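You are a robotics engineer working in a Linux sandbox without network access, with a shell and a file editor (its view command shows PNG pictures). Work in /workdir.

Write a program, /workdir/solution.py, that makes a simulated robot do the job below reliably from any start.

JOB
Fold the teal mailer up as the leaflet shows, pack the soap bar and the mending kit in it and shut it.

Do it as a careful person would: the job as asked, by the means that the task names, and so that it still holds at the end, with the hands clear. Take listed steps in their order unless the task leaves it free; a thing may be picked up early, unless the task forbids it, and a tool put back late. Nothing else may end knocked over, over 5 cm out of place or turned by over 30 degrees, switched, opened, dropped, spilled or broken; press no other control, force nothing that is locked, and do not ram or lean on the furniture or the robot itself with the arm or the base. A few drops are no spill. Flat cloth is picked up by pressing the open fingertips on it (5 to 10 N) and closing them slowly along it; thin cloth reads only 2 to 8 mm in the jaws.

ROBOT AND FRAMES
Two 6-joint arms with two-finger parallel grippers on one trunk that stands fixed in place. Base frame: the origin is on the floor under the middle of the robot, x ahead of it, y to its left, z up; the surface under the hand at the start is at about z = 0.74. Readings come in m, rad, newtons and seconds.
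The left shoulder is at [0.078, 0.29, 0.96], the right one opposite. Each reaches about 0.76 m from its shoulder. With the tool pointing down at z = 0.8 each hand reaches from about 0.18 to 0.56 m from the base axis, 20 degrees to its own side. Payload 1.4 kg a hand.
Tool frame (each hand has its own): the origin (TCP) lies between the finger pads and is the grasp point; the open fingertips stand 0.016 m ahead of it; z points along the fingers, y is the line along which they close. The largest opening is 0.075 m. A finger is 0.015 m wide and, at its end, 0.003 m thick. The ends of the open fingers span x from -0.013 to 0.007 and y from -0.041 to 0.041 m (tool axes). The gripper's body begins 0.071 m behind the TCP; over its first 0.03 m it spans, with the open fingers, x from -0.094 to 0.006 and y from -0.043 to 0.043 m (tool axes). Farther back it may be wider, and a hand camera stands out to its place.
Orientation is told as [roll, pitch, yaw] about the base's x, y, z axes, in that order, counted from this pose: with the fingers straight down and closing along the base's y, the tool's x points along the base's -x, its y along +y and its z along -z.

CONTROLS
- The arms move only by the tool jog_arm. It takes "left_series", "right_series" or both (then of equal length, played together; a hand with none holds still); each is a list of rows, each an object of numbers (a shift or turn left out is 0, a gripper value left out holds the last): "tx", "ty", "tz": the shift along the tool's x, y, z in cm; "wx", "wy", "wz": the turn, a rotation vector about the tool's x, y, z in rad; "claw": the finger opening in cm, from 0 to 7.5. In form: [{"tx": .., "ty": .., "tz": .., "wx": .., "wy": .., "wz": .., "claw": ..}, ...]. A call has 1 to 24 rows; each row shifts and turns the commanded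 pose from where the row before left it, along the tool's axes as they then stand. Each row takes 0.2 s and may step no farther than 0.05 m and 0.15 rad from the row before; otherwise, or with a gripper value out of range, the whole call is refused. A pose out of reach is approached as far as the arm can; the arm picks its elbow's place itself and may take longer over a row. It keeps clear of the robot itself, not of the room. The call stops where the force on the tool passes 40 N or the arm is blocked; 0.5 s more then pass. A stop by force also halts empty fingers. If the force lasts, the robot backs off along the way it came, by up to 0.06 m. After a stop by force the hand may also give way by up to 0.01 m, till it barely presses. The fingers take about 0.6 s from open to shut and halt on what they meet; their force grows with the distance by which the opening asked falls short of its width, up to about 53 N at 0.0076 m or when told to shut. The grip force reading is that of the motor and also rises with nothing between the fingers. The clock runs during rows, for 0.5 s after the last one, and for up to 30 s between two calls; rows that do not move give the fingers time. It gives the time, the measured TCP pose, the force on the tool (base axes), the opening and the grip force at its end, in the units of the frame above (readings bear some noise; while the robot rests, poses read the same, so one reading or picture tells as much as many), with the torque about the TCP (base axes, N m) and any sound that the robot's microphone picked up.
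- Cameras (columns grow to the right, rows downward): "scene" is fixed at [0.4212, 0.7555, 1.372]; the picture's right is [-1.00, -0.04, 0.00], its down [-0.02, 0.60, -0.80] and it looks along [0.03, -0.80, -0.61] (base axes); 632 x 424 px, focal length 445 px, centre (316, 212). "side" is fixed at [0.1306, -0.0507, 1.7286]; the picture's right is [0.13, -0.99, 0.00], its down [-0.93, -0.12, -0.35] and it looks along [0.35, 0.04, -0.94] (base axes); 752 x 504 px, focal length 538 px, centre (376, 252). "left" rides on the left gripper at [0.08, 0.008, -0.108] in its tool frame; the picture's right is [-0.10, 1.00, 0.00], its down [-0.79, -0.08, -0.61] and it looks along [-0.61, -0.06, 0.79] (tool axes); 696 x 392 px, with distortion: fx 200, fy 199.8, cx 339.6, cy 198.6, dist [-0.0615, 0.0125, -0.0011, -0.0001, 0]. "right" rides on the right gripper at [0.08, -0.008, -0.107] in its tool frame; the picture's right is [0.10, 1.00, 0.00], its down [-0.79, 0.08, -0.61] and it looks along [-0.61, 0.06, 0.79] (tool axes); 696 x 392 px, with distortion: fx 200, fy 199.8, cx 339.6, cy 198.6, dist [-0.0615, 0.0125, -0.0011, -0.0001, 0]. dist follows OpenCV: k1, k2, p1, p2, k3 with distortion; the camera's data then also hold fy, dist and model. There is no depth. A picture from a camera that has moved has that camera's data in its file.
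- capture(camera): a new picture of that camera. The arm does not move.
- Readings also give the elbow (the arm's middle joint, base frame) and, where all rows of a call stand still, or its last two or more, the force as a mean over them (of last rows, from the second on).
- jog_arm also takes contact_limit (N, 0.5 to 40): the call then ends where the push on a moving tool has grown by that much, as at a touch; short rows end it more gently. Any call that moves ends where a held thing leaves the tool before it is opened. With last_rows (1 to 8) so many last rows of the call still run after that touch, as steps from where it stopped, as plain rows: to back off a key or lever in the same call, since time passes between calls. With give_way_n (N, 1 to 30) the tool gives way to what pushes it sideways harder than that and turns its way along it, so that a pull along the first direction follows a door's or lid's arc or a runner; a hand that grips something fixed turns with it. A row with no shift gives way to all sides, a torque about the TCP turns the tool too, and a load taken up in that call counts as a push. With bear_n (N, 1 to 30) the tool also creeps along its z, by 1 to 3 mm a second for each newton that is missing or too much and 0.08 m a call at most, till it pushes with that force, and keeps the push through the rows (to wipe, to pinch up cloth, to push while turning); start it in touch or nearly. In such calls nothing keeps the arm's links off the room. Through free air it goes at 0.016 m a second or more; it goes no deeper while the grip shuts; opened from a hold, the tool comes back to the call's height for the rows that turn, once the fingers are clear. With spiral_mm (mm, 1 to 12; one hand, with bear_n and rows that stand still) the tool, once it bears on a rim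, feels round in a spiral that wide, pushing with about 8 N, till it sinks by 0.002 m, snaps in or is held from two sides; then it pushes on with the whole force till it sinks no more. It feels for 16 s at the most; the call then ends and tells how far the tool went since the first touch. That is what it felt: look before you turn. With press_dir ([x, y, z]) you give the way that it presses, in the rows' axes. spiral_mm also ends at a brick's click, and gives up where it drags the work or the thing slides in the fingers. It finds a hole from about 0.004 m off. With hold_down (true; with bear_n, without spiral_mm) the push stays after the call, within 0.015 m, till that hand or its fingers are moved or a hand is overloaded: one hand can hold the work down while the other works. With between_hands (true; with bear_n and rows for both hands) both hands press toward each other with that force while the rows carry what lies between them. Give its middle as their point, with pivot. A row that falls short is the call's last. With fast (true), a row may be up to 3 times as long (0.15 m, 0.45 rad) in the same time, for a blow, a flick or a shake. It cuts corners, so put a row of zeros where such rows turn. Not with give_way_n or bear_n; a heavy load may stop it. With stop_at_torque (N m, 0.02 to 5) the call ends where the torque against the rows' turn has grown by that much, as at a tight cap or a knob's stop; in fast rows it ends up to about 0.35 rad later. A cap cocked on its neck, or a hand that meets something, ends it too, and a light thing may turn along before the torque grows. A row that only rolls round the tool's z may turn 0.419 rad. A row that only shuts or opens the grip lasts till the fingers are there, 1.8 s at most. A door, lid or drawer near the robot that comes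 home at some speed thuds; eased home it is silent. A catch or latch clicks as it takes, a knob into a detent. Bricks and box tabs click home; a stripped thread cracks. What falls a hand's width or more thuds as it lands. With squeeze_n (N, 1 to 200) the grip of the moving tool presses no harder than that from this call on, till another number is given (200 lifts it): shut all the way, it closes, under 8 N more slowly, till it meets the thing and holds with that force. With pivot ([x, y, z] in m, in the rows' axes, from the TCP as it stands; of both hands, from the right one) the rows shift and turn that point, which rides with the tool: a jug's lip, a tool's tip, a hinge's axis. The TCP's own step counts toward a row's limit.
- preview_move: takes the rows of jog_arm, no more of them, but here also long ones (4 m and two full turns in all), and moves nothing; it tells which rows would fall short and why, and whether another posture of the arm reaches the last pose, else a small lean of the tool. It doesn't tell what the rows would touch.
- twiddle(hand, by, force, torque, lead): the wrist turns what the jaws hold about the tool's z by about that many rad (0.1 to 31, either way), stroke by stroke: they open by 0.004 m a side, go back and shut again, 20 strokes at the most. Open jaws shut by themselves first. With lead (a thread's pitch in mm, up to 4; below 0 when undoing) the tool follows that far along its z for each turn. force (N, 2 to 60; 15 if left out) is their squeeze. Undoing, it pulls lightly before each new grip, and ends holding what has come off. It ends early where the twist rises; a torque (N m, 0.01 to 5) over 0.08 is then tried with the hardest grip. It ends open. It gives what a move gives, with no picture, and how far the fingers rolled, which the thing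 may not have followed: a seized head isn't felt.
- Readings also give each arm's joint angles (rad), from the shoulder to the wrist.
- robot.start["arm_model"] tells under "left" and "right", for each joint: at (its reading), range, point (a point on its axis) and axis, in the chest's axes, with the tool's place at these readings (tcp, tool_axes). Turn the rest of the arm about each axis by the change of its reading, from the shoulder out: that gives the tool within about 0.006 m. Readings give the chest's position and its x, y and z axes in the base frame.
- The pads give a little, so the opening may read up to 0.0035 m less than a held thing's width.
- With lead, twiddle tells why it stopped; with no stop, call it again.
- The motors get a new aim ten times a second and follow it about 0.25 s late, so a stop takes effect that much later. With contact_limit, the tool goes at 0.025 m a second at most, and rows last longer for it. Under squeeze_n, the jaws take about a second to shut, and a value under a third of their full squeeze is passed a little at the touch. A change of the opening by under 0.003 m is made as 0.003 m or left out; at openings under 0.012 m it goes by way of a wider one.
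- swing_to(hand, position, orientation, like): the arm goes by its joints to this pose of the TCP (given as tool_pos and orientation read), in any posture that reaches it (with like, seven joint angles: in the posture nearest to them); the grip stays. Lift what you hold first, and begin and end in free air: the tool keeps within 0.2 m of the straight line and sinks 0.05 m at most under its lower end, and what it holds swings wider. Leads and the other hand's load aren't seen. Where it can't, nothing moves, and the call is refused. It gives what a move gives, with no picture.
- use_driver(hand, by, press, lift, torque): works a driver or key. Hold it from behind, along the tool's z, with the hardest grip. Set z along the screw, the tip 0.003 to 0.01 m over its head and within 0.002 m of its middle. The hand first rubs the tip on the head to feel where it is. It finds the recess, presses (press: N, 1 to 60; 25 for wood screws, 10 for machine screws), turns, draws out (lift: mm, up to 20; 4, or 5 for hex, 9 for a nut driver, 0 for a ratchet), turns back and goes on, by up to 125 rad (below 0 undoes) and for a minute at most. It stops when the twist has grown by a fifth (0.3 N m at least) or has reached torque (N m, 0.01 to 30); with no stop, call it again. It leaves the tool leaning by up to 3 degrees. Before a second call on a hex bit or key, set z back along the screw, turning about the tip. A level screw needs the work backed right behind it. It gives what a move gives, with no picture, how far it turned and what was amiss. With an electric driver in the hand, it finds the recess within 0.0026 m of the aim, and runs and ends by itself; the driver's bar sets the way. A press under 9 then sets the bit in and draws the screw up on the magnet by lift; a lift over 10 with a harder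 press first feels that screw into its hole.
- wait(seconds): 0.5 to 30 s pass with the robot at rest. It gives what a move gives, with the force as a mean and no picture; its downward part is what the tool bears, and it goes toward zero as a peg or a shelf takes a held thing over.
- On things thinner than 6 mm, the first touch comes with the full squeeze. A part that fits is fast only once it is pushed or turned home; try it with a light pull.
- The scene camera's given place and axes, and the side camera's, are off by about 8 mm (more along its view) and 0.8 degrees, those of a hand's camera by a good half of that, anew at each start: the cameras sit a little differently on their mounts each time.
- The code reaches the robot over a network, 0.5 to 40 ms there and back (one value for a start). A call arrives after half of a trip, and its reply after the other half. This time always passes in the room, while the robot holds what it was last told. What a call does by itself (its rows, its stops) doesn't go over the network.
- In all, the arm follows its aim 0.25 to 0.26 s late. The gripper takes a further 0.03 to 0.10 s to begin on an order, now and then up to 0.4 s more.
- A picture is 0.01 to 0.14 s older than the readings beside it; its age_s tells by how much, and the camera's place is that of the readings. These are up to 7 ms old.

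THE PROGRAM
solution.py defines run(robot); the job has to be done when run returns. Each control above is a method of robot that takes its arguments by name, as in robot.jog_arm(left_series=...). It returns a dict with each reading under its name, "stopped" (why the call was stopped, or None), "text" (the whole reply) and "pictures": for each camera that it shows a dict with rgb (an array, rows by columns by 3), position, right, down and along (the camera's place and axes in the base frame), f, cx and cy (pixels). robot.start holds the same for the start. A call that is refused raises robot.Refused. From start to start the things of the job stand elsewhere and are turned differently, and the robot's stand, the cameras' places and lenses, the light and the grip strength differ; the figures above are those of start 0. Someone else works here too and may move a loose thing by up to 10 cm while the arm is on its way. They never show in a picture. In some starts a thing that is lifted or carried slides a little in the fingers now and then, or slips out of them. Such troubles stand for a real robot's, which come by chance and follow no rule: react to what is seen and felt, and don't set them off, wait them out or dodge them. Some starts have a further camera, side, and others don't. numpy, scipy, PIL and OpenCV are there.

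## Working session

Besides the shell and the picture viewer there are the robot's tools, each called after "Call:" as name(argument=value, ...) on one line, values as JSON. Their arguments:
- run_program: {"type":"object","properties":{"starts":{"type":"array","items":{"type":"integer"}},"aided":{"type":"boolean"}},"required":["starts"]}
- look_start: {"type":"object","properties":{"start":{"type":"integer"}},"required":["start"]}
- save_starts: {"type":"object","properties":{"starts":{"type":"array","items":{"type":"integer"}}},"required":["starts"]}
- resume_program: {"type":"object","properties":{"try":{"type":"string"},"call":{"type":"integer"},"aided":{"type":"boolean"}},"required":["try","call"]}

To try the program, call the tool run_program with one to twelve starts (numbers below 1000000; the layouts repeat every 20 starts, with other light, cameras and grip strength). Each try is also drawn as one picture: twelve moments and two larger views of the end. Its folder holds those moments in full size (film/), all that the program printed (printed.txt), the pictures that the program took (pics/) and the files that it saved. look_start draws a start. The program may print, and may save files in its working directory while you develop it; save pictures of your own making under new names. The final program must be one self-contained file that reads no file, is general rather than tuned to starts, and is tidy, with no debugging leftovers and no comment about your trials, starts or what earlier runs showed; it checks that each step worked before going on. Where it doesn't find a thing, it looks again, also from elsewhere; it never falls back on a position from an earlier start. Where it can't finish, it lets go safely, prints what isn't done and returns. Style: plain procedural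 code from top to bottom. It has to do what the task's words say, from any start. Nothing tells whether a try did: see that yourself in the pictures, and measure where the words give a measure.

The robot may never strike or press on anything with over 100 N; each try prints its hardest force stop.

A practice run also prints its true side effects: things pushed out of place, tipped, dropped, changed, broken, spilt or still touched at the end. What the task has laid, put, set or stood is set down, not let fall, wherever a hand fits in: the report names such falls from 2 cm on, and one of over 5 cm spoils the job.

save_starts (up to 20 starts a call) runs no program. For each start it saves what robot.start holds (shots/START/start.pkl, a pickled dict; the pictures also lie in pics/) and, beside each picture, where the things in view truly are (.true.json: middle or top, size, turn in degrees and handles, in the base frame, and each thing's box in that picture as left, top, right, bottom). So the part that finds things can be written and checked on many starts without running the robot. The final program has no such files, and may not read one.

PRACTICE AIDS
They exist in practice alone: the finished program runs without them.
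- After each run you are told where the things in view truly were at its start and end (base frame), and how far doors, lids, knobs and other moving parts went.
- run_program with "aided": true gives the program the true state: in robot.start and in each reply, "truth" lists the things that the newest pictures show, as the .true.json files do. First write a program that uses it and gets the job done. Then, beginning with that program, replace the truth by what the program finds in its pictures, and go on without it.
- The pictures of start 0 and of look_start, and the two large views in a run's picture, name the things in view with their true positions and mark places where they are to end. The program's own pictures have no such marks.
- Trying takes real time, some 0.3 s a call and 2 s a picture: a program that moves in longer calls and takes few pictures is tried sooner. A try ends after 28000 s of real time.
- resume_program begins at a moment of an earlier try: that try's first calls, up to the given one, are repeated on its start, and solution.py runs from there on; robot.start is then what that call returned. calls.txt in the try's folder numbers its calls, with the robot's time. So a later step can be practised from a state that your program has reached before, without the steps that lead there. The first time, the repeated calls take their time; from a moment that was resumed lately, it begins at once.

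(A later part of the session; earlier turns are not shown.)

```bash
cd /workdir; ls; cat solution.py; wc -l dev/p/*.py; cat dev/mk.sh; cat dev/wrap.py
```

```text
dev
pics
runs
shots
solution.py
start0
v
import sys; sys.path.insert(0,'/workdir/dev')
from wrap import dev
def run(robot): dev(robot)
  400 dev/p/a_base.py
  284 dev/p/b_see.py
  105 dev/p/c_track.py
  527 dev/p/d_steps.py
   78 dev/p/e_job.py
 1394 total
#!/bin/bash
cat /workdir/dev/p/[a-z]_*.py > /workdir/dev/main.py
"""development wrapper: logs estimates against the truth, saves views and states"""
import sys, os, pickle, time, inspect, copy, traceback, numpy as np, cv2
import main as M
from main import *
np.set_printoptions(suppress=True,precision=1,linewidth=220)
D=SimpleNamespace(n=0,truth={},seen=set(),k=0,snaps=set(),verbose=True,t0=time.time())
def log(*a):
    with open('log.txt','a') as f: print(*a,file=f)
SHORT={'front':'F','back':'B','lid':'lid','tuck':'tuck'}; TRUE={'front':'front wall','back':'back wall','lid':'lid','tuck':'tuck flap'}
for s,w in((1,'left'),(-1,'right')):
    for k,a,b in(('outer','o','outer wall'),('top','t','wall top'),('inner','i','inner wall'),('front ear','fe','front ear'),('back ear','be','back ear'),('wing','w','lid wing')):
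        SHORT[k,s]=w[0].upper()+a; TRUE[k,s]=w+' '+b
def where(n=1):
    f=sys._getframe(); out=[]
    while f and len(out)<n:
        c=f.f_code
        if c.co_filename.endswith('main.py') and c.co_name not in('move','play','call','<lambda>','take','<genexpr>','accept','fit_views'): out.append(f'{c.co_name}:{f.f_lineno}')
        f=f.f_back
    return '<'.join(out)
c=lambda v:','.join(str(int(round(x))) for x in v)
def true_folds(): return {k:D.truth[t]['now'] for k,t in TRUE.items() if t in D.seen and 'now' in D.truth[t]}
def true_pose():
    t=D.truth.get('teal mailer')
    if t and 'teal mailer' in D.seen: return c([*from_base(vec(*t['centre'])*1000),(t['yaw']+90-S.belief[2]+180)%360-180])+(f" t{t['tilt']}" if t['tilt'] else '')
    return ''
call0,move0,fit0,accept0,attempt0,spot0=M.call,M.move,M.fit_views,M.accept,M.attempt,M.spot_item
def call(control,**k):
    D.n+=1; r=call0(control,**k); D.seen=set()
    for t in r.get('truth') or []:
        n=t['name'].replace('teal mailer ',''); D.truth[n]=t; D.seen.add(n)
    extra=[l[:130] for l in r['text'].split('\n') if l.startswith(('heard','stopped')) or 'short' in l]
    if extra: log(f'#{D.n} !',where(),*extra)
    return r
def felt(s):
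    arm=S.arms[s]; q=read_joints(s); p,a,J=forward(s,q); J=(J[:3]+np.cross(J[3:].T,a@TIP).T)/1000; w=1/(FRICTION_LAG*STIFFNESS)
    return rz(-S.belief[2])@np.linalg.lstsq((J*w).T,(arm.sent-arm.lag-q)*STIFFNESS*w,rcond=None)[0]
def move(paths,**k):
    move0(paths,**k); o=f'#{D.n} {where()}'
    for s in paths:
        p=fingertips(s); a=aim(s); o+=f" {HAND[s][0].upper()}{c(p)} e{c(p-a.place-a.axes@TIP)} F{c(felt(s))}"+(f' o{opening(s):.1f}' if 0.3<opening(s)<74 else '')
    tf=true_folds(); ch={k:v for k,v in tf.items() if abs(v-D.last.get(k,0))>=2}; D.last.update(ch)
    log(o,'|',' '.join(f'{SHORT[k]}={v:.0f}' for k,v in ch.items()),'|',true_pose())
    if where().split(':')[0] in D.snaps: snap()
D.last={}
def snap(cam='scene'):
    p=M.call('capture',camera=cam)['pictures'][cam]; v=make_view(p); q=project(v,v.given,to_base(vec(30,0,50))); im=p['rgb']
    x=int(np.clip(q[0]-170,0,im.shape[1]-340)); y=int(np.clip(q[1]-130,0,im.shape[0]-240)); cv2.imwrite(f'snap_{D.n:03d}.png',im[y:y+240,x:x+340,::-1])
def state(): return copy.deepcopy({k:(v if k!='reply' else {a:b for a,b in v.items() if a!='pictures'}) for k,v in vars(S).items() if k not in('robot','views')})
def slim(v): return SimpleNamespace(side=v.side,rgb=v.rgb,f=v.f,centre=v.centre,given=v.given,joints=v.joints)
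def fit_views(views,start,slack,loose,*a,**k):
    t=time.time(); st=state(); f=fit0(views,start,slack,loose,*a,**k); D.k+=1; tf=true_folds(); old=S.belief; S.belief=f.belief; tp=true_pose(); S.belief=old
    pickle.dump(dict(views=[slim(v) for v in views],state=st,start=start,slack=slack,loose=set(loose),truth={k:D.truth[k] for k in D.seen},tf=tf,folds=f.folds,belief=f.belief,where=where(2)),open(f'look_{D.n:03d}_{D.k:02d}.pkl','wb'))
    show=[k for k in SHORT if k in loose or (k in tf and abs(tf[k]-f.folds[INDEX[k]])>4) or abs(f.folds[INDEX[k]]-S.folds[INDEX[k]])>5]
    log(f'#{D.n} LOOK {where(2)} {f.found.sum()}/{f.expected.sum()} at {c(f.belief[:3])} d{c(f.belief[:3]-start[:3])} err {tp} |',' '.join(f"{SHORT[k]}={f.folds[INDEX[k]]:.0f}"+(f'({tf[k]:.0f})' if k in tf else '') for k in show),f'{time.time()-t:.1f}s' if time.time()-t>2 else '')
    return f
def spot_item(view,name,*a,**k):
    e,p=spot0(view,name,*a,**k); t=D.truth.get(name); D.k+=1
    if view.side: pickle.dump(dict(views=[slim(view)],state=state(),name=name,truth=t),open(f'item_{D.n:03d}_{D.k:02d}.pkl','wb'))
    if 'pick_up' in where() and p is not None: log(f'#{D.n} ITEM {name} {e:.3f} {c(p)}',('err '+c([p[0]-t['centre'][0]*1000,p[1]-t['centre'][1]*1000,(p[2]-t['yaw']+90)%180-90])) if t else '')
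    return e,p
def mark(what):
    log(f'== {what} call {D.n} t={S.reply["time"]:.0f} real={time.time()-D.t0:.0f} clicks={S.clicks}'); pickle.dump((state(),D.n,D.last,what),open(f'state_{D.n}.pkl','wb'))
def attempt(what,*a,**k):
    if D.stop and D.stop in what: raise SystemExit
    mark(what); return attempt0(what,*a,**k)
def pr(*a): log('PRINT',*a); print(*a)
M.call,M.move,M.fit_views,M.attempt,M.spot_item,M.print=call,move,fit_views,attempt,spot_item,pr
def dev(robot,resume=None,stop=None,snaps=()):
    D.stop=stop; D.snaps=set(snaps); D.n=0; D.k=0; D.last={}; D.t0=time.time()
    try:
        if resume:
            import glob
            st,D.n,D.last,what=pickle.load(open(glob.glob(f'/workdir/runs/{resume[0]}*/state_{resume[1]}.pkl')[0],'rb'))
            def begin(robot): vars(S).update(st); S.robot=robot; S.views=[]
            M.begin=begin; M.prepare=lambda:None; M.STEPS[:]=M.STEPS[[what in x[0] for x in M.STEPS].index(True):]
        M.run(robot); mark('end')
    except SystemExit: mark(stop)
    except Exception: log(traceback.format_exc()); raise
```

```bash
cd /workdir; cat dev/p/a_base.py
```

```text
"""Fold the teal mailer, pack the soap bar and the mending kit in it, and shut it.

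Lengths are in mm, angles in degrees (joint angles in rad) and forces in N. Places are given in
the mailer's frame unless said otherwise: its origin is on the table under the middle of the
mailer's floor, u points toward the lid, v to the left and z up. A hand, or a side of the mailer,
is named by its sign s: +1 is left and -1 is right.
"""
import itertools
import re
from collections import namedtuple
from types import SimpleNamespace

import cv2
import numpy as np
from scipy.ndimage import map_coordinates
from scipy.optimize import least_squares
from scipy.spatial.transform import Rotation

LEFT, RIGHT = 1, -1
SIDES = (LEFT, RIGHT)
HAND = {LEFT: "left", RIGHT: "right"}
TABLE_Z = 740.0
DOWN = np.diag([-1.0, 1.0, -1.0])

S = SimpleNamespace()  # what the program knows of the robot and of the things


class Trouble(Exception):
    """A step cannot go on as planned."""


# ---------------------------------------------------------------- geometry

def sind(a):
    return np.sin(np.radians(a))


def cosd(a):
    return np.cos(np.radians(a))


def vec(*a):
    return np.array(a, float)


def unit(a):
    return a / (np.linalg.norm(a, axis=-1, keepdims=True) + 1e-12)


def rot(rotvec):
    return cv2.Rodrigues(np.asarray(rotvec, float))[0]


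def rotvec(axes):
    return cv2.Rodrigues(np.ascontiguousarray(axes))[0].ravel()


def rx(a):
    return rot([np.radians(a), 0, 0])


def ry(a):
    return rot([0, np.radians(a), 0])


def rz(a):
    return rot([0, 0, np.radians(a)])


def to_base(p, belief=None):
    """A place in the mailer's frame, told in the base frame."""
    x, y, yaw = (S.belief if belief is None else belief)[:3]
    return p @ rz(yaw).T + vec(x, y, TABLE_Z)


def from_base(p, belief=None):
    """A place in the base frame, told in the mailer's frame."""
    x, y, yaw = (S.belief if belief is None else belief)[:3]
    return (p - vec(x, y, TABLE_Z)) @ rz(yaw)


# ---------------------------------------------------------------- the mailer's shape

CARD = 3.0
Panel = namedtuple("Panel", "name parent hinge axis range outline")


def rectangle(u0, u1, v0, v1):
    return [(u0, v0), (u1, v0), (u1, v1), (u0, v1)]


def list_panels():
    """The panels of the flat blank, each after the one that it hangs on."""
    tuck = [(222, 72.5), (259, 72.5), (273, 67), (279, 53)]
    ear = [(58, 85), (114, 85), (113.5, 110), (99, 135), (61, 135), (58, 132)]
    wing = [(120, 77), (124.5, 95), (132, 105), (143, 115), (164, 131), (197, 131), (215.5, 77)]
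    inner = [(-51.5, 158), (51.5, 158), (48.5, 220), (-48.5, 220)]
    rows = [("floor", None, (0, 0), (0, 1), (0, 0), rectangle(-54, 54, -88, 88)),
            ("front", "floor", (-54, 0), (0, 1), (0, 105), rectangle(-116.5, -54, -85, 85)),
            ("back", "floor", (54, 0), (0, -1), (0, 105), rectangle(54, 117, -85, 85)),
            ("lid", "back", (117, 0), (0, -1), (-44, 93), rectangle(117, 222, -77, 77)),
            ("tuck", "lid", (222, 0), (0, -1), (-8, 93), tuck + [(u, -v) for u, v in tuck[::-1]])]
    for s in SIDES:
        for name, parent, hinge, limits, outline in (
                ("front ear", "front", 85, (-56, 109), [(-u, v) for u, v in ear]),
                ("back ear", "back", 85, (-56, 109), ear),
                ("wing", "lid", 77, (-20, 109), wing),
                ("outer", "floor", 88, (-2, 91), rectangle(-55.5, 55.5, 88, 151.4)),
                ("top", ("outer", s), 151.4, (0, 93), rectangle(-52, 52, 151.4, 158)),
                ("inner", ("top", s), 158, (0, 105), inner)):
            rows.append(((name, s), parent, (0, s * hinge), (s, 0), limits, [(u, s * v) for u, v in outline]))
    return [Panel(name, parent, vec(*hinge, CARD / 2), vec(*axis, 0), limits, vec(*outline))
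            for name, parent, hinge, axis, limits, outline in rows]


PANELS = list_panels()
INDEX = {panel.name: k for k, panel in enumerate(PANELS)}


def describe_panels():
    """Each panel's bounding planes, points along its rims, and the creases that move it."""
    planes, rims, moved_by = [], [], np.eye(len(PANELS), dtype=bool)
    for k, panel in enumerate(PANELS):
        if panel.parent:
            moved_by[k] |= moved_by[INDEX[panel.parent]]
        creases = [p for p in PANELS[1:] if panel.name in (p.name, p.parent)]
        corners = np.c_[panel.outline, np.zeros(len(panel.outline))]
        faces = [(0, 0, 1, CARD, True), (0, 0, -1, 0, True)]
        for a, b in zip(corners, np.roll(corners, -1, 0)):
            along = unit(b - a)
            out = np.cross(along, [0, 0, 1])
            out *= np.sign(out @ (a - corners.mean(0)))
            creased = any(abs(along @ p.axis) > 0.999 and abs(out @ (a - p.hinge)) < 0.1 for p in creases)
            faces.append((*out, out @ a + 0.8 * creased, creased))
            count = int(np.linalg.norm(b - a) / 6)
            for i, z in itertools.product(range(count), (0, CARD)):
                rims.append((*(a + (b - a) * (i + 0.5) / count + 0.8 * creased * out + [0, 0, z]), *along, k))
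        planes.append(vec(*faces))
    return planes, vec(*rims), moved_by


PLANES, RIMS, MOVED_BY = describe_panels()


def panel_frames(folds):
    """Axes and origins that carry the flat panels to where these folds put them."""
    axes, origins = np.tile(np.eye(3), (len(PANELS), 1, 1)), np.zeros((len(PANELS), 3))
    for k, panel in enumerate(PANELS[1:], 1):
        parent, turn = INDEX[panel.parent], rot(panel.axis * np.radians(folds[k]))
        axes[k] = axes[parent] @ turn
        origins[k] = axes[parent] @ (panel.hinge - turn @ panel.hinge) + origins[parent]
    return axes, origins


def panel_corners(folds):
    return [np.c_[panel.outline, np.full(len(panel.outline), CARD / 2)] @ axes.T + origin
            for panel, axes, origin in zip(PANELS, *panel_frames(folds))]


def panel_points(folds):
    """Points spread over the faces of all panels."""
    return np.vstack([c.mean(0) + share * (points - c.mean(0)) for c in panel_corners(folds)
                      for share, points in ((0.8, c), (0.8, (c + np.roll(c, 1, 0)) / 2), (0.35, c))])


def fold(name):
    return S.folds[INDEX[name]]


# ---------------------------------------------------------------- the arms

JOINTS = [0, 1, 3, 4, 5, 6]  # the joints that move, among the seven that are read
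STIFFNESS = vec(75, 72, 75, 10, 10, 10)  # N m per rad
FRICTION_LAG = np.radians([0.22, 0.75, 0.65, 0.47, 0.42, 0.27])
TIP = vec(0, 0, 16)

# The belief holds the mailer's x, y and yaw and, for each arm, the errors of its joints (6), of
# its shoulder's place (3), of its camera's axes (3) and place (3), and its shoulder's lean (2).
ARM_PART = {LEFT: slice(3, 20), RIGHT: slice(20, 37)}
ARM_DOUBT = vec(*[1.2] * 6, *[5] * 3, *[0.5] * 3, *[0.8] * 3, 1, 1)
ARM_DRIFT = vec(*[0.04] * 3, *[0.08] * 3, *[0.15] * 3, *[0] * 8)

Pose = namedtuple("Pose", "place axes opening wrench")


def read_arm(start, s):
    model, chest = start["arm_model"][HAND[s]], vec(*start["chest position"])
    return SimpleNamespace(
        rest=vec(*model["at"])[JOINTS], range=vec(*model["range"])[JOINTS],
        points=(vec(*model["point"])[JOINTS] + chest) * 1000, axes=unit(vec(*model["axis"])[JOINTS]),
        tool=(vec(*model["tcp"]) + chest) * 1000, tool_axes=rot(rotvec_of(vec(*model["tool_axes"]).T)))


def rotvec_of(rounded_axes):
    return Rotation.from_matrix(rounded_axes).as_rotvec()


def forward(s, joints):
    """The TCP's place and axes in the base frame, and the Jacobian there."""
    arm, turn, shift, axes, points = S.arms[s], np.eye(3), np.zeros(3), [], []
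    for axis, point, angle in zip(arm.axes, arm.points, joints - arm.rest):
        axes.append(turn @ axis)
        points.append(turn @ point + shift)
        turn = turn @ rot(axis * angle)
        shift = points[-1] - turn @ point
    place = turn @ arm.tool + shift
    return place, turn @ arm.tool_axes, np.vstack([np.cross(axes, place - vec(*points)).T, vec(*axes).T])


def inverse(s, place, axes, joints):
    """Joints for a pose, and by how much the fingertips miss it. At a joint's end the tool leans."""
    low, high = S.arms[s].range.T + vec(0.05, -0.05)[:, None]
    for _ in range(40):
        p, a, jacobian = forward(s, joints)
        jacobian[:3] += np.cross(jacobian[3:].T, a @ TIP).T
        jacobian[3:] *= 30
        error = np.r_[place + axes @ TIP - p - a @ TIP, 30 * rotvec(axes @ a.T)]
        free = np.ones(6)
        for _ in range(2):
            usable = jacobian * free
            step = np.linalg.solve(usable.T @ usable + np.eye(6), usable.T @ error)
            free[((joints <= low) & (step < 0)) | ((joints >= high) & (step > 0))] = 0
        if abs(step).max() < 2e-5:
            break
        joints = np.clip(joints + step * min(1, 0.3 / abs(step).max()), low, high)
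    return joints, np.linalg.norm(error[:3]) + 0.3 * np.linalg.norm(error[3:])


def read_tool(s, reply):
    axes = Rotation.from_euler("xyz", reply[HAND[s] + "_orientation"]).as_matrix() @ DOWN
    return vec(*reply[HAND[s] + "_tool_pos"]) * 1000, axes


def read_joints(s):
    """The model's joint angles for the tool pose that was read last."""
    place, axes = read_tool(s, S.reply)
    joints = vec(*S.reply[HAND[s] + "_joint angles"])[JOINTS]
    for _ in range(4):
        p, a, jacobian = forward(s, joints)
        joints = joints + np.linalg.lstsq(jacobian, np.r_[place - p, rotvec(axes @ a.T)], rcond=1e-6)[0]
    return joints


def joint_errors(s, joints, belief):
    """How far the links lie from what the motors read: fixed offsets, and the wrist's sag."""
    _, axes, jacobian = forward(s, joints)
    lift = jacobian[2] + np.cross(jacobian[3:].T, axes @ vec(-40, 0, -110))[:, 2]
    return np.radians(belief[ARM_PART[s]][:6] - 0.0066 * lift * vec(0, 0, 0, 1, 1, 0))


def shoulder(s, belief):
    """The turn and shift that carry the model's arm to where the true arm stands."""
    errors, origin = belief[ARM_PART[s]], S.arms[s].points[0]
    lean = rot(np.radians([errors[15], errors[16], 0]))
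    return lean, origin - lean @ origin + errors[6:9]


def tool_pose(s, joints, belief):
    place, axes, _ = forward(s, joints + joint_errors(s, joints, belief))
    lean, shift = shoulder(s, belief)
    return from_base(lean @ place + shift, belief), rz(-belief[2]) @ lean @ axes


def joints_for(s, place, axes, near):
    lean, shift = shoulder(s, S.belief)
    joints, miss = inverse(s, (to_base(place) - shift) @ lean, lean.T @ rz(S.belief[2]) @ axes,
                           near + joint_errors(s, near, S.belief))
    return joints - joint_errors(s, joints, S.belief), miss


def pose(point, axes, opening=0, force=(0, 0, 0), tip=TIP):
    """The pose that brings a point of the fingers (tip, in tool axes) to a place, pushing with a force."""
    lever = axes @ vec(*tip)
    return Pose(vec(*point) - lever, axes, opening, np.r_[force, np.cross(lever, force) / 1000])


def shifted(p, *by):
    """A pose moved by some way, without its push."""
    return p._replace(place=p.place + vec(*by), wrench=np.zeros(6))


def turned(p, centre, turn):
    return p._replace(place=centre + turn @ (p.place - centre), axes=turn @ p.axes)


def upright(s, tilt=0, pitch=0):
    """Jaws closing along v; the wrist tilted to its own side and pitched toward the robot."""
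    return rx(-s * tilt) @ ry(-pitch) @ DOWN


def leaning(s, lean, toward, spin):
    """The wrist leant toward a bearing (0 the robot, 90 its own side), and spun about the fingers."""
    return rz(-s * toward) @ ry(-lean) @ rz(s * (toward + spin)) @ DOWN


def aim(s):
    """The pose that a hand was last sent to."""
    arm = S.arms[s]
    return Pose(*tool_pose(s, arm.aim, S.belief), arm.opening, arm.wrench)


def fingertips(s):
    place, axes = tool_pose(s, read_joints(s), S.belief)
    return place + axes @ TIP


def opening(s):
    return S.reply[HAND[s] + "_opening"] * 1000


def call(control, **arguments):
    try:
        reply = getattr(S.robot, control)(**arguments)
    except S.robot.Refused as why:
        raise Trouble(f"the robot refused a call: {why}") from None
    if "left_tool_pos" in reply:
        S.reply = reply
    S.clicks += sum(line.count("click") for line in reply["text"].splitlines() if "heard" in line)
    return reply


def command(s):
    """Joint commands that make a soft arm stay at its aim against friction and give its push."""
    arm, yaw = S.arms[s], rz(S.belief[2])
    wrench = np.r_[yaw @ arm.wrench[:3] / 1000, yaw @ arm.wrench[3:]]
    joints = arm.aim + forward(s, arm.aim)[2].T @ wrench / STIFFNESS + arm.lag
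    return np.clip(joints, arm.range[:, 0] + 0.005, arm.range[:, 1] - 0.005)


def move(paths, speed=150, turn=0.7, rest=0, **options):
    """Take the hands through their lists of poses, in step with each other."""
    paths = {s: [path] if isinstance(path, Pose) else path for s, path in paths.items()}
    plan, last = {s: [] for s in paths}, {s: aim(s) for s in paths}
    before = {s: dict(vars(S.arms[s])) for s in paths}
    for i in range(max(map(len, paths.values()))):
        goals = {s: path[min(i, len(path) - 1)] for s, path in paths.items()}
        count = int(np.ceil(max(rows_needed(s, last[s], goals[s], speed, turn) for s in paths)))
        for (s, b), row in itertools.product(goals.items(), range(count)):
            arm, a, t = S.arms[s], last[s], (row + 1) / count
            joints, miss = joints_for(s, a.place + t * (b.place - a.place),
                                      a.axes @ rot(t * rotvec(a.axes.T @ b.axes)), arm.aim)
            if miss > 6:
                for side in paths:
                    vars(S.arms[side]).update(before[side])
                raise Trouble(f"a pose is out of the {HAND[s]} arm's reach")
            arm.lag = np.clip(arm.lag + 6 * (joints - arm.aim), -FRICTION_LAG, FRICTION_LAG)
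            arm.aim, arm.wrench = joints, a.wrench + t * (b.wrench - a.wrench)
            arm.opening = a.opening + t * (b.opening - a.opening)
            plan[s].append((command(s), arm.opening))
        last = goals
    play({s: rows + rows[-1:] * rest for s, rows in plan.items()}, **options)


def rows_needed(s, a, b, speed, turn):
    near = joints_for(s, a.place, a.axes, S.arms[s].aim)[0]
    far = joints_for(s, b.place, b.axes, near)[0]
    return max(1, np.linalg.norm(b.place - a.place) / (0.2 * speed), abs(far - near).max() / (0.2 * turn),
               np.linalg.norm(rotvec(a.axes.T @ b.axes)) / min(0.2 * turn, 0.1),
               np.linalg.norm(b.wrench[:3] - a.wrench[:3]) / 3)


def play(plan, **options):
    """Send planned joint commands and openings as rows of jog_arm."""
    while any(plan.values()):
        series = {HAND[s] + "_series": [row_to(s, *step) for step in steps[:24]] for s, steps in plan.items()}
        reply = call("jog_arm", **series, **options)
        if not reply["stopped"] and "short" not in reply["text"]:
            plan = {s: steps[24:] for s, steps in plan.items()}
            continue
        # A stop leaves both arms' commands where the arms are.
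        slipped = re.search(r"row (\d+)", reply["text"]) if "left the tool" in str(reply["stopped"]) else None
        length = max(map(len, plan.values()))
        for s, arm in S.arms.items():
            steps = plan.get(s, [(arm.sent, arm.opening)] * length)
            arm.sent, arm.adrift = read_joints(s), True
            if slipped:
                steps = steps[min(int(slipped[1]), length) - 1:]
                plan[s] = [(arm.sent + t * (steps[0][0] - arm.sent), steps[0][1]) for t in (0.2, 0.4, 0.6, 0.8)] + steps
            else:
                arm.aim, arm.wrench, arm.lag, arm.opening = arm.sent, np.zeros(6), np.zeros(6), min(opening(s), 75)
        if not slipped:
            raise Trouble(f"a move was cut short: {reply['stopped'] or 'a row fell short'}")


def row_to(s, joints, claw):
    (a, a_axes, _), (b, b_axes, _) = forward(s, S.arms[s].sent), forward(s, joints)
    S.arms[s].sent = joints
    values = (*((b - a) @ a_axes / 10), *rotvec(a_axes.T @ b_axes), np.clip(claw, 0, 75) / 10)
    return dict(zip(("tx", "ty", "tz", "wx", "wy", "wz", "claw"), map(float, values)))


def realign(s):
    """Rows are steps, so errors stay: tell a hand in free air its commanded pose outright."""
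    arm = S.arms[s]
    place, axes, _ = forward(s, arm.sent)
    call("swing_to", hand=HAND[s], position=(place / 1000).tolist(), like=np.insert(arm.sent, 2, 0).tolist(),
         orientation=Rotation.from_matrix(axes @ DOWN).as_euler("xyz").tolist())
    arm.adrift = False
```

```bash
cd /workdir; cat dev/p/b_see.py dev/p/c_track.py
```

```text
# ---------------------------------------------------------------- seeing the mailer

def make_view(picture, s=None):
    """A picture without distortion and with its colours sorted; s names a hand's camera."""
    rgb, f, centre = picture["rgb"], picture["f"], vec(picture["cx"], picture["cy"])
    if "dist" in picture:
        lens = vec((f, 0, centre[0]), (0, picture["fy"], centre[1]), (0, 0, 1))
        rgb = cv2.remap(rgb, *cv2.initUndistortRectifyMap(lens, vec(*picture["dist"]), None, lens * [1, f / picture["fy"], 1],
                                                          rgb.shape[1::-1], cv2.CV_32FC1), cv2.INTER_CUBIC)
    red, green, blue = cv2.split(cv2.GaussianBlur(rgb.astype(np.float32), (0, 0), 0.6))
    tint, warmth = (green - red) / (green + red + 20), (red - blue) / (red + blue + 10)
    teal, wood = tint > 0.1, (warmth > 0.1) & (red > 80)
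    wood_colour = np.median(rgb[wood], 0) if wood.any() else vec(200, 165, 120)
    bare = (red > 0.42 * wood_colour[0]) & (warmth > 0.55 * (wood_colour[0] - wood_colour[2]) / (wood_colour[0] + wood_colour[2]))
    unknown = cv2.morphologyEx((~teal & ~bare).astype(np.uint8), cv2.MORPH_OPEN, np.ones((7, 7)))
    hidden = cv2.dilate(unknown, np.ones((5, 5))) > 0
    axes = rot(rotvec_of(np.stack([picture["right"], picture["down"], picture["along"]], 1)))
    return SimpleNamespace(
        side=s, rgb=rgb, f=f, centre=centre, wood=wood_colour, excess=green - red, tint=tint, hidden=hidden,
        evidence=(1.0 * teal - (bare & ~teal)).astype(np.float32), given=(vec(*picture["position"]) * 1000, axes),
        joints=read_joints(s) if s else None)


def take(camera):
    """A new view from the hand on a side, or from a fixed camera given by its name."""
    name = HAND.get(camera, camera)
    return make_view(call("capture", camera=name)["pictures"][name], camera if camera in SIDES else None)


def camera_pose(view, belief):
    if not view.side:
        return from_base(view.given[0], belief), rz(-belief[2]) @ view.given[1]
    place, axes = tool_pose(view.side, view.joints, belief)
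    errors, (offset, turn) = belief[ARM_PART[view.side]], S.arms[view.side].mount
    return place + axes @ (offset + errors[12:15]), axes @ rot(np.radians(errors[9:12])) @ turn


def project(view, camera, points):
    local = (points - camera[0]) @ camera[1]
    return view.f * local[..., :2] / np.maximum(local[..., 2:], 5) + view.centre


def sample(image, pixels, outside=0):
    return map_coordinates(image, [pixels[..., 1], pixels[..., 0]], order=int(image.dtype != bool), cval=outside)


def cast(frames, origin, rays):
    """For each ray: how far off it meets the mailer, on which panel, and whether it is teal there."""
    depth, owner, teal = np.full(len(rays), 1e4), np.full(len(rays), -1), np.zeros(len(rays), bool)
    for k, (planes, axes, shift) in enumerate(zip(PLANES, *frames)):
        normals = planes[:, :3] @ axes.T
        rate = normals @ rays.T + 1e-9
        reach = (planes[:, 3] - normals @ (origin - shift))[:, None] / rate
        entries = np.where(rate < 0, reach, -1e4)
        entry = entries.max(0)
        hit = (entry > 0) & (entry < depth) & (entry < np.where(rate > 0, reach, 1e4).min(0))
        depth[hit], owner[hit], teal[hit] = entry[hit], k, planes[entries[:, hit].argmax(0), 4]
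    return depth, owner, teal


def expected_edges(view, camera, frames):
    """Rim points where teal should end in a view: places, panels, pixels and outward normals."""
    panel = RIMS[:, 6].astype(int)
    points = np.einsum("nij,nj->ni", frames[0][panel], RIMS[:, :3]) + frames[1][panel]
    pixels = project(view, camera, points)
    keep = ~sample(view.hidden, pixels, True) & ((points - camera[0]) @ camera[1][:, 2] > 20)
    points, panel, pixels = points[keep], panel[keep], pixels[keep]
    along = np.einsum("nij,nj->ni", frames[0][panel], RIMS[keep, 3:6])
    normals = unit(project(view, camera, points + along) - pixels) @ vec((0, 1), (-1, 0))
    beside = (np.vstack([pixels - 0.5 * normals, pixels + 0.5 * normals]) - view.centre) / view.f
    rays = unit(np.c_[beside, np.ones(len(beside))]) @ camera[1].T
    depth, owner, teal = (a.reshape(2, -1) for a in cast(frames, camera[0], rays))
    own = owner == panel
    clear = own | (depth > np.linalg.norm(points - camera[0], axis=1) - 4)
    keep = own.any(0) & clear.all(0) & (teal[0] != teal[1])
    return points[keep], panel[keep], pixels[keep], (normals * np.where(teal[0], 1, -1)[:, None])[keep]


def match_edges(view, pixels, normals, radius):
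    """How far along its normal each expected edge is found, and how plain it is there (0 to 1)."""
    steps = np.arange(-radius - 2, radius + 2.1, 0.5)
    lines = pixels[:, None] + steps[:, None] * normals[:, None]
    excess, tint = sample(view.excess, lines), sample(view.tint, lines)
    drop = excess[:, :-4] - excess[:, 4:]
    left, here, right = drop[:, 1:-3], drop[:, 2:-2], drop[:, 3:-1]
    plain = np.clip(here / (0.5 * abs(excess[:, :-8]) + 10), 0, 1)
    plain *= (here >= left) & (here >= right) & (np.maximum(tint[:, :-8], tint[:, 2:-6]) > 0.1)
    plain *= ~sample(view.hidden, lines[:, 4:-4], True)
    best = np.arange(len(pixels)), (plain * np.exp(-0.5 * (steps[4:-4] / radius) ** 2)).argmax(1)
    between = (left - right)[best] / np.minimum((left - 2 * here + right)[best], -1e-3)
    return steps[4:-4][best[1]] + np.clip(between, -1, 1) / 4, plain[best]


def camera_gradient(view, belief):
    """How a camera's place and axes (in degrees) change with each entry of the belief."""
    place, axes = camera_pose(view, belief)
    gradient = np.zeros((6, len(belief)))
    for i in np.r_[0:3, ARM_PART[view.side]]:
        p, a = camera_pose(view, belief + 0.1 * np.eye(len(belief))[i])
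        gradient[:, i] = np.r_[p - place, np.degrees(rotvec(a @ axes.T))] / 0.1
    return gradient


def fitted_camera(view, fit):
    place, axes = camera_pose(view, fit.belief)
    return place + view.wobble[:3], rot(np.radians(view.wobble[3:])) @ axes


def refine(views, fit, radii, ignored=()):
    """Draw the belief and the folds to the edges in the views, searching ever more narrowly."""
    n, m = len(fit.belief), len(PANELS)
    weights = np.zeros((n + m + 6 * len(views),) * 2)
    weights[:n, :n] = np.linalg.inv(fit.prior_doubt)
    weights[n:, n:] = np.diag(np.r_[fit.fold_doubt, ([0.5] * 3 + [0.15] * 3) * len(views)] ** -2.0)
    used = ~MOVED_BY[:, list(ignored)].any(1)
    for radius in radii:
        frames = panel_frames(fit.folds)
        hinges = np.einsum("nij,nj->ni", frames[0], [p.hinge for p in PANELS]) + frames[1]
        hinge_axes = np.einsum("nij,nj->ni", frames[0], [p.axis for p in PANELS])
        rows, misses, strengths, panels = [], [], [], []
        for k, view in enumerate(views):
            camera = fitted_camera(view, fit)
            points, panel, pixels, normals = (a[used[e[1]]] for e in [expected_edges(view, camera, frames)] for a in e)
            miss, plain = match_edges(view, pixels, normals, radius)
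            local = (points - camera[0]) @ camera[1]
            slope = np.c_[normals, -(normals * local[:, :2]).sum(1) / local[:, 2]] * view.f / local[:, 2:] @ camera[1].T
            by_camera = -np.c_[slope, np.radians(np.cross(points - camera[0], slope))]
            by_fold = np.radians((np.cross(hinge_axes, points[:, None] - hinges) * slope[:, None]).sum(2))
            row = np.zeros((len(points), len(weights)))
            row[:, :n], row[:, n + 1:n + m] = by_camera @ view.gradient, (by_fold * MOVED_BY[panel])[:, 1:]
            row[:, n + m + 6 * k:][:, :6] = by_camera
            rows.append(row), misses.append(miss), strengths.append(plain), panels.append(panel)
        rows, misses, strengths, panels = map(np.concatenate, (rows, misses, strengths, panels))
        pull = weights @ np.concatenate([fit.prior - fit.belief, fit.prior_folds - fit.folds] + [-v.wobble for v in views])
        step = np.zeros(len(weights))
        for scale in np.array([0.8, 0.5, 0.35, 0.3]) * max(radius, 2.5):
            trust = (strengths > 0.3) * strengths / (1 + ((misses - rows @ step) / scale) ** 2) ** 2 / max(2, radius / 2) ** 2
            information = weights + rows.T * trust @ rows
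            step = np.linalg.solve(information, pull + rows.T @ (trust * misses))
        fit.belief, fit.folds = fit.belief + step[:n], fit.folds + step[n:n + m]
        for view, wobble in zip(views, step[n + m:].reshape(-1, 6)):
            view.wobble = view.wobble + wobble
    agrees = (strengths > 0.3) & (abs(misses - rows @ step) < 1.5)
    fit.doubt = np.linalg.inv(information)[:n, :n]
    fit.expected, fit.found = np.bincount(panels, minlength=m), np.bincount(panels[agrees], minlength=m)


def outline_score(view, camera, folds):
    """Teal pixels less bare ones within the outline that the mailer would have."""
    mask = np.zeros(view.evidence.shape, np.uint8)
    for corners in panel_corners(folds):
        cv2.fillConvexPoly(mask, (project(view, camera, corners) * 8).astype(np.int32), 1, shift=3)
    return cv2.mean(view.evidence, mask)[0] * cv2.countNonZero(mask)


def edge_score(view, camera, folds):
    miss, plain = match_edges(view, *expected_edges(view, camera, panel_frames(folds))[2:], 2.5)
    return (np.minimum(2 * plain, 1) / (1 + (miss / 2.5) ** 4) - 0.45).sum()


def scan_fold(views, fit, k):
    """Try one crease at all its angles and keep the one that explains the views best."""
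    cameras = [fitted_camera(view, fit) for view in views]
    angles = np.r_[fit.folds[k], np.arange(*PANELS[k].range, 4.0)]
    trials = np.tile(fit.folds, (len(angles), 1))
    trials[:, k] = angles
    scores = vec(*(sum(outline_score(v, c, folds) for v, c in zip(views, cameras)) for folds in trials)) / 25
    likely = scores > scores.max() - 15
    for i in np.flatnonzero(likely):
        scores[i] += sum(edge_score(v, c, trials[i]) for v, c in zip(views, cameras))
    scores -= 4 * np.minimum(abs(angles - fit.prior_folds[k]) / 30, 1)
    fit.folds = trials[np.where(likely, scores, -np.inf).argmax()]


def fit_views(views, start, slack, loose):
    """Fit the model to hand views. slack is how far the mailer may have slid; loose names the
    creases that may have changed much."""
    fit = SimpleNamespace(
        prior=start, belief=start.copy(), prior_folds=S.folds.copy(), folds=S.folds.copy(),
        fold_doubt=vec(*(2 if p.name[0] == "top" else 6 for p in PANELS)),
        prior_doubt=S.doubt + np.diag(np.r_[slack, slack, slack / 2, ARM_DRIFT, ARM_DRIFT] ** 2))
    for view in views:
        view.wobble, view.gradient = np.zeros(6), camera_gradient(view, start)
    spread = max(np.sqrt(np.diag(v.gradient @ fit.prior_doubt @ v.gradient.T))[:3].max() for v in views)
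    loose = sorted(INDEX[name] for name in loose)
    refine(views, fit, [r for r in (32, 24, 16, 11, 7) if r < 2.5 * spread] + [7, 4], loose)
    for _ in range(2 if loose else 0):
        for k in loose:
            scan_fold(views, fit, k)
        fit.prior_folds[loose] = fit.folds[loose]
        refine(views, fit, (5, 3))
    refine(views, fit, (4, 2.5, 2))
    return fit


def search_mailer(views, centre, reach):
    """The x, y and yaw near a guess at which the mailer best covers the teal in the views."""
    points = panel_points(S.folds)
    cameras = [camera_pose(view, np.r_[0, 0, 0, S.belief[3:]]) for view in views]

    def best_places(centre, span, counts):
        images = [cv2.GaussianBlur(view.evidence, (0, 0), 1 + span[0] / counts[0] / 3) for view in views]
        xs, ys, yaws = (c + np.linspace(-r, r, n) for c, r, n in zip(centre, span, counts))
        shifts = vec(*itertools.product(xs, ys, [0]))
        scores = vec(*(sum(sample(image, project(view, camera, (points @ rz(yaw).T)[None] + shifts[:, None])).mean(1)
                           for view, camera, image in zip(views, cameras, images)) for yaw in yaws))
        return [np.r_[shifts[scores[i].argmax(), :2], yaws[i]] for i in np.argsort(-scores.max(1))]

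    def covered(place):
        return sum(outline_score(view, camera_pose(view, np.r_[place, S.belief[3:]]), S.folds) / max((view.evidence > 0).sum(), 2000)
                   for view in views)

    rough = best_places(centre, reach, [2 * int(r / step) + 1 for r, step in zip(reach, (16, 16, 7))])[:10]
    return max((best_places(place, (15, 15, 4), (7, 7, 5))[0] for place in rough), key=covered)


def find_fingertip(view, guess):
    """The pixel at the end of a dark open finger, or None if it does not stand out."""
    x, y = int(guess[0]) - 20, int(guess[1]) - 14
    patch = cv2.resize(view.rgb[y:y + 48, x:x + 40].astype(np.float32), None, fx=4, fy=4)
    level = patch.max(2) + 1.5 * np.ptp(patch, axis=2)
    _, labels, boxes, _ = cv2.connectedComponentsWithStats((level < np.percentile(level[120:], 20) + 55).astype(np.uint8))
    finger = np.bincount(labels[-1], minlength=2)[1:].argmax() + 1
    top = boxes[finger, cv2.CC_STAT_TOP]
    across = np.flatnonzero(labels[min(top + 8, 150)] == finger)
    if 2 <= top <= 120 and 10 < len(across) < 35:
        return vec(x + (across.mean() + 0.5) / 4 - 0.5, y + top / 4 - 0.5)
    return None


def mount_camera(s, views):
    """Correct the place of a hand's camera by where it shows the open fingertips."""
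    offset, turn = S.arms[s].mount
    tips = vec(*((5.3, k * (opening(s) / 2 + 2.4), 16) for k in SIDES))
    found = [[p for p in (find_fingertip(view, guess) for view in views) if p is not None]
             for guess in project(views[0], (offset, turn), tips)]
    if not all(found):
        raise Trouble(f"the {HAND[s]} camera does not show its fingertips")
    pixels = vec(*(np.median(f, 0) for f in found))
    S.arms[s].mount = least_squares(lambda p: (project(views[0], (p, turn), tips) - pixels).ravel(), offset).x, turn


# ---------------------------------------------------------------- seeing the soap and the kit

ITEMS = {"soap bar": vec(85, 50, 19), "mending kit": vec(78, 48, 18)}
BEARINGS = vec(*((cosd(a), sind(a)) for a in range(0, 360, 10)))


def item_mask(view, name):
    """The pixels that are yellower (soap) or redder (kit) than the table."""
    red, green, blue = cv2.split(cv2.GaussianBlur(view.rgb.astype(np.float32), (0, 0), 0.7) / view.wood + 0.02)
    if name == "soap bar":
        mask = (blue < 0.8 * green) & (green > 0.8 * red) & (green < 1.2 * red) & (red > 0.25)
    else:
        mask = (green < 0.76 * red) & (red > 0.22)
    return cv2.morphologyEx(mask.astype(np.uint8), cv2.MORPH_CLOSE, np.ones((3, 3)))


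def spot_item(view, name, floor=0):
    """How badly an item lying flat fits a view at best, and its x, y and yaw there (base frame)."""
    size = ITEMS[name]
    camera = camera_pose(view, np.r_[0, 0, 0, S.belief[3:]])
    corners = vec(*itertools.product((-0.5, 0.5), (-0.5, 0.5), (0, 1))) * size
    best = (np.inf, None)
    for contour in cv2.findContours(item_mask(view, name), cv2.RETR_EXTERNAL, cv2.CHAIN_APPROX_NONE)[0]:
        hull = cv2.convexHull(contour)[:, 0]
        ray = camera[1] @ np.r_[(contour[:, 0].mean(0) - view.centre) / view.f, 1]
        if cv2.contourArea(hull) < 120 or ray[2] > -0.2:
            continue
        start = camera[0] + ray * (size[2] / 2 - camera[0][2]) / ray[2]
        extent = (hull @ BEARINGS.T).max(0)

        def misfit(p):
            points = corners @ rz(p[2]).T + vec(p[0], p[1], floor)
            return (project(view, camera, points) @ BEARINGS.T).max(0) - extent

        for yaw in (0, 60, 120):
            result = least_squares(misfit, [*start[:2], yaw], max_nfev=15)
            error = np.sqrt(np.mean(result.fun ** 2) / cv2.contourArea(hull))
            if error < best[0] and 150 < result.x[0] < 650 and abs(result.x[1]) < 620:
                best = (error, result.x)
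    return best


# ---------------------------------------------------------------- keeping track

def begin(robot):
    S.robot, S.reply, S.clicks = robot, robot.start, 0
    S.arms = {s: read_arm(robot.start, s) for s in SIDES}
    S.belief, S.doubt = np.zeros(37), np.diag(np.r_[0, 0, 0, ARM_DOUBT, ARM_DOUBT] ** 2)
    S.folds, S.loose = np.zeros(len(PANELS)), set()
    S.fixed_cameras = [name for name in robot.start["pictures"] if name not in HAND.values()]
    S.packed = {}
    for s, arm in S.arms.items():
        arm.aim = arm.sent = read_joints(s)
        arm.opening, arm.wrench, arm.lag, arm.adrift = 75, np.zeros(6), np.zeros(6), True
        place, axes = read_tool(s, robot.start)
        camera = make_view(robot.start["pictures"][HAND[s]], s).given
        arm.mount = (camera[0] - place) @ axes, axes.T @ camera[1]


def expect(angles):
    """Note the angles that creases should have now. The next look measures them afresh."""
    for name, angle in angles.items():
        S.folds[INDEX[name]] = angle
        S.loose.add(name)


def agreement(fit):
    return fit.found.sum() / max(fit.expected.sum(), 60)


def accept(fit):
    S.belief, S.doubt, S.folds, S.loose = fit.belief, fit.doubt, fit.folds, set()
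    for s in filter(side_done, SIDES):  # teal on teal: the pictures tell little of a locked inner wall
        S.folds[[INDEX["top", s], INDEX["inner", s]]] = 81, 98


def locate(views, centre, reach):
    """Search for the mailer, and let the hands' views confirm it."""
    fixed = [take(name) for name in S.fixed_cameras]
    for chosen in (fixed, fixed + views, views):
        place = search_mailer(chosen, centre, reach)
        fit = fit_views(views, np.r_[place, S.belief[3:]], 14, S.loose)
        if agreement(fit) > 0.4:
            return accept(fit)
    raise Trouble("the mailer is not to be seen")


def survey(slack=4):
    """Draw both hands back to where they see the whole mailer, and measure it."""
    move({s: ready(s) for s in SIDES}, rest=1)
    for s in SIDES:
        if S.arms[s].adrift:
            realign(s)
    S.views = [take(s) for s in SIDES]
    fit = fit_views(S.views, S.belief, slack, S.loose)
    if agreement(fit) > 0.5:
        accept(fit)
    else:
        locate(S.views, S.belief[:3], (130, 130, 35))


def glance(*sides, slack=1.5):
    """Measure the mailer from where these hands are, just before they touch it."""
    fit = fit_views([take(s) for s in sides], S.belief, slack, S.loose)
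    if agreement(fit) > 0.45:
        accept(fit)
    elif fit.expected.sum() > 120:
        raise Trouble("the mailer is not as it was")


def square_to_robot(x, y, z, axes, claw=75):
    """A pose given by the base frame's x, y and axes and the height over the table."""
    return pose(from_base(vec(x, y, TABLE_Z + z)), rz(-S.belief[2]) @ axes, claw)


def ready(s):
    x, y = np.clip(S.belief[:2], (340, -100), (440, 100))
    return square_to_robot(x - 35, y + s * 170, 135, upright(s, 20, 10))


def find_mailer():
    """Find the flat blank; where the hands' cameras do not show it, look from elsewhere."""
    for y in (0, 80, -80):
        views = [take(s) for s in SIDES]
        try:
            return locate(views, (390, 0, 0), (210, 290, 180))
        except Trouble:
            move({s: square_to_robot(330, y + s * 170, 200, upright(s, 15, 20)) for s in SIDES}, rest=1)
    locate([take(s) for s in SIDES], (390, 0, 0), (210, 290, 180))


def calibrate():
    """Learn how arms and cameras differ from their readings, by viewing the blank from many sides."""
    x, y = np.clip(S.belief[:2], (350, -60), (410, 60))
    pairs = []
    for ahead, aside, tilt, spin in ((-40, 190, -10, 20), (40, 150, 20, -70), (-10, 125, 30, 0), (20, 170, 0, 50)):
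        move({s: square_to_robot(x + ahead, y + s * aside, 95, upright(s, tilt) @ rz(-s * spin)) for s in SIDES}, rest=2)
        pairs.append([take(s) for s in SIDES])
    for s, views in zip(SIDES, zip(*pairs)):
        mount_camera(s, views)
    S.doubt = np.diag(np.r_[10, 10, 3, ARM_DOUBT, ARM_DOUBT] ** 2)
    for views in pairs:
        fit = fit_views(views, S.belief, 0.5, ())
        if agreement(fit) > 0.5:
            accept(fit)
```

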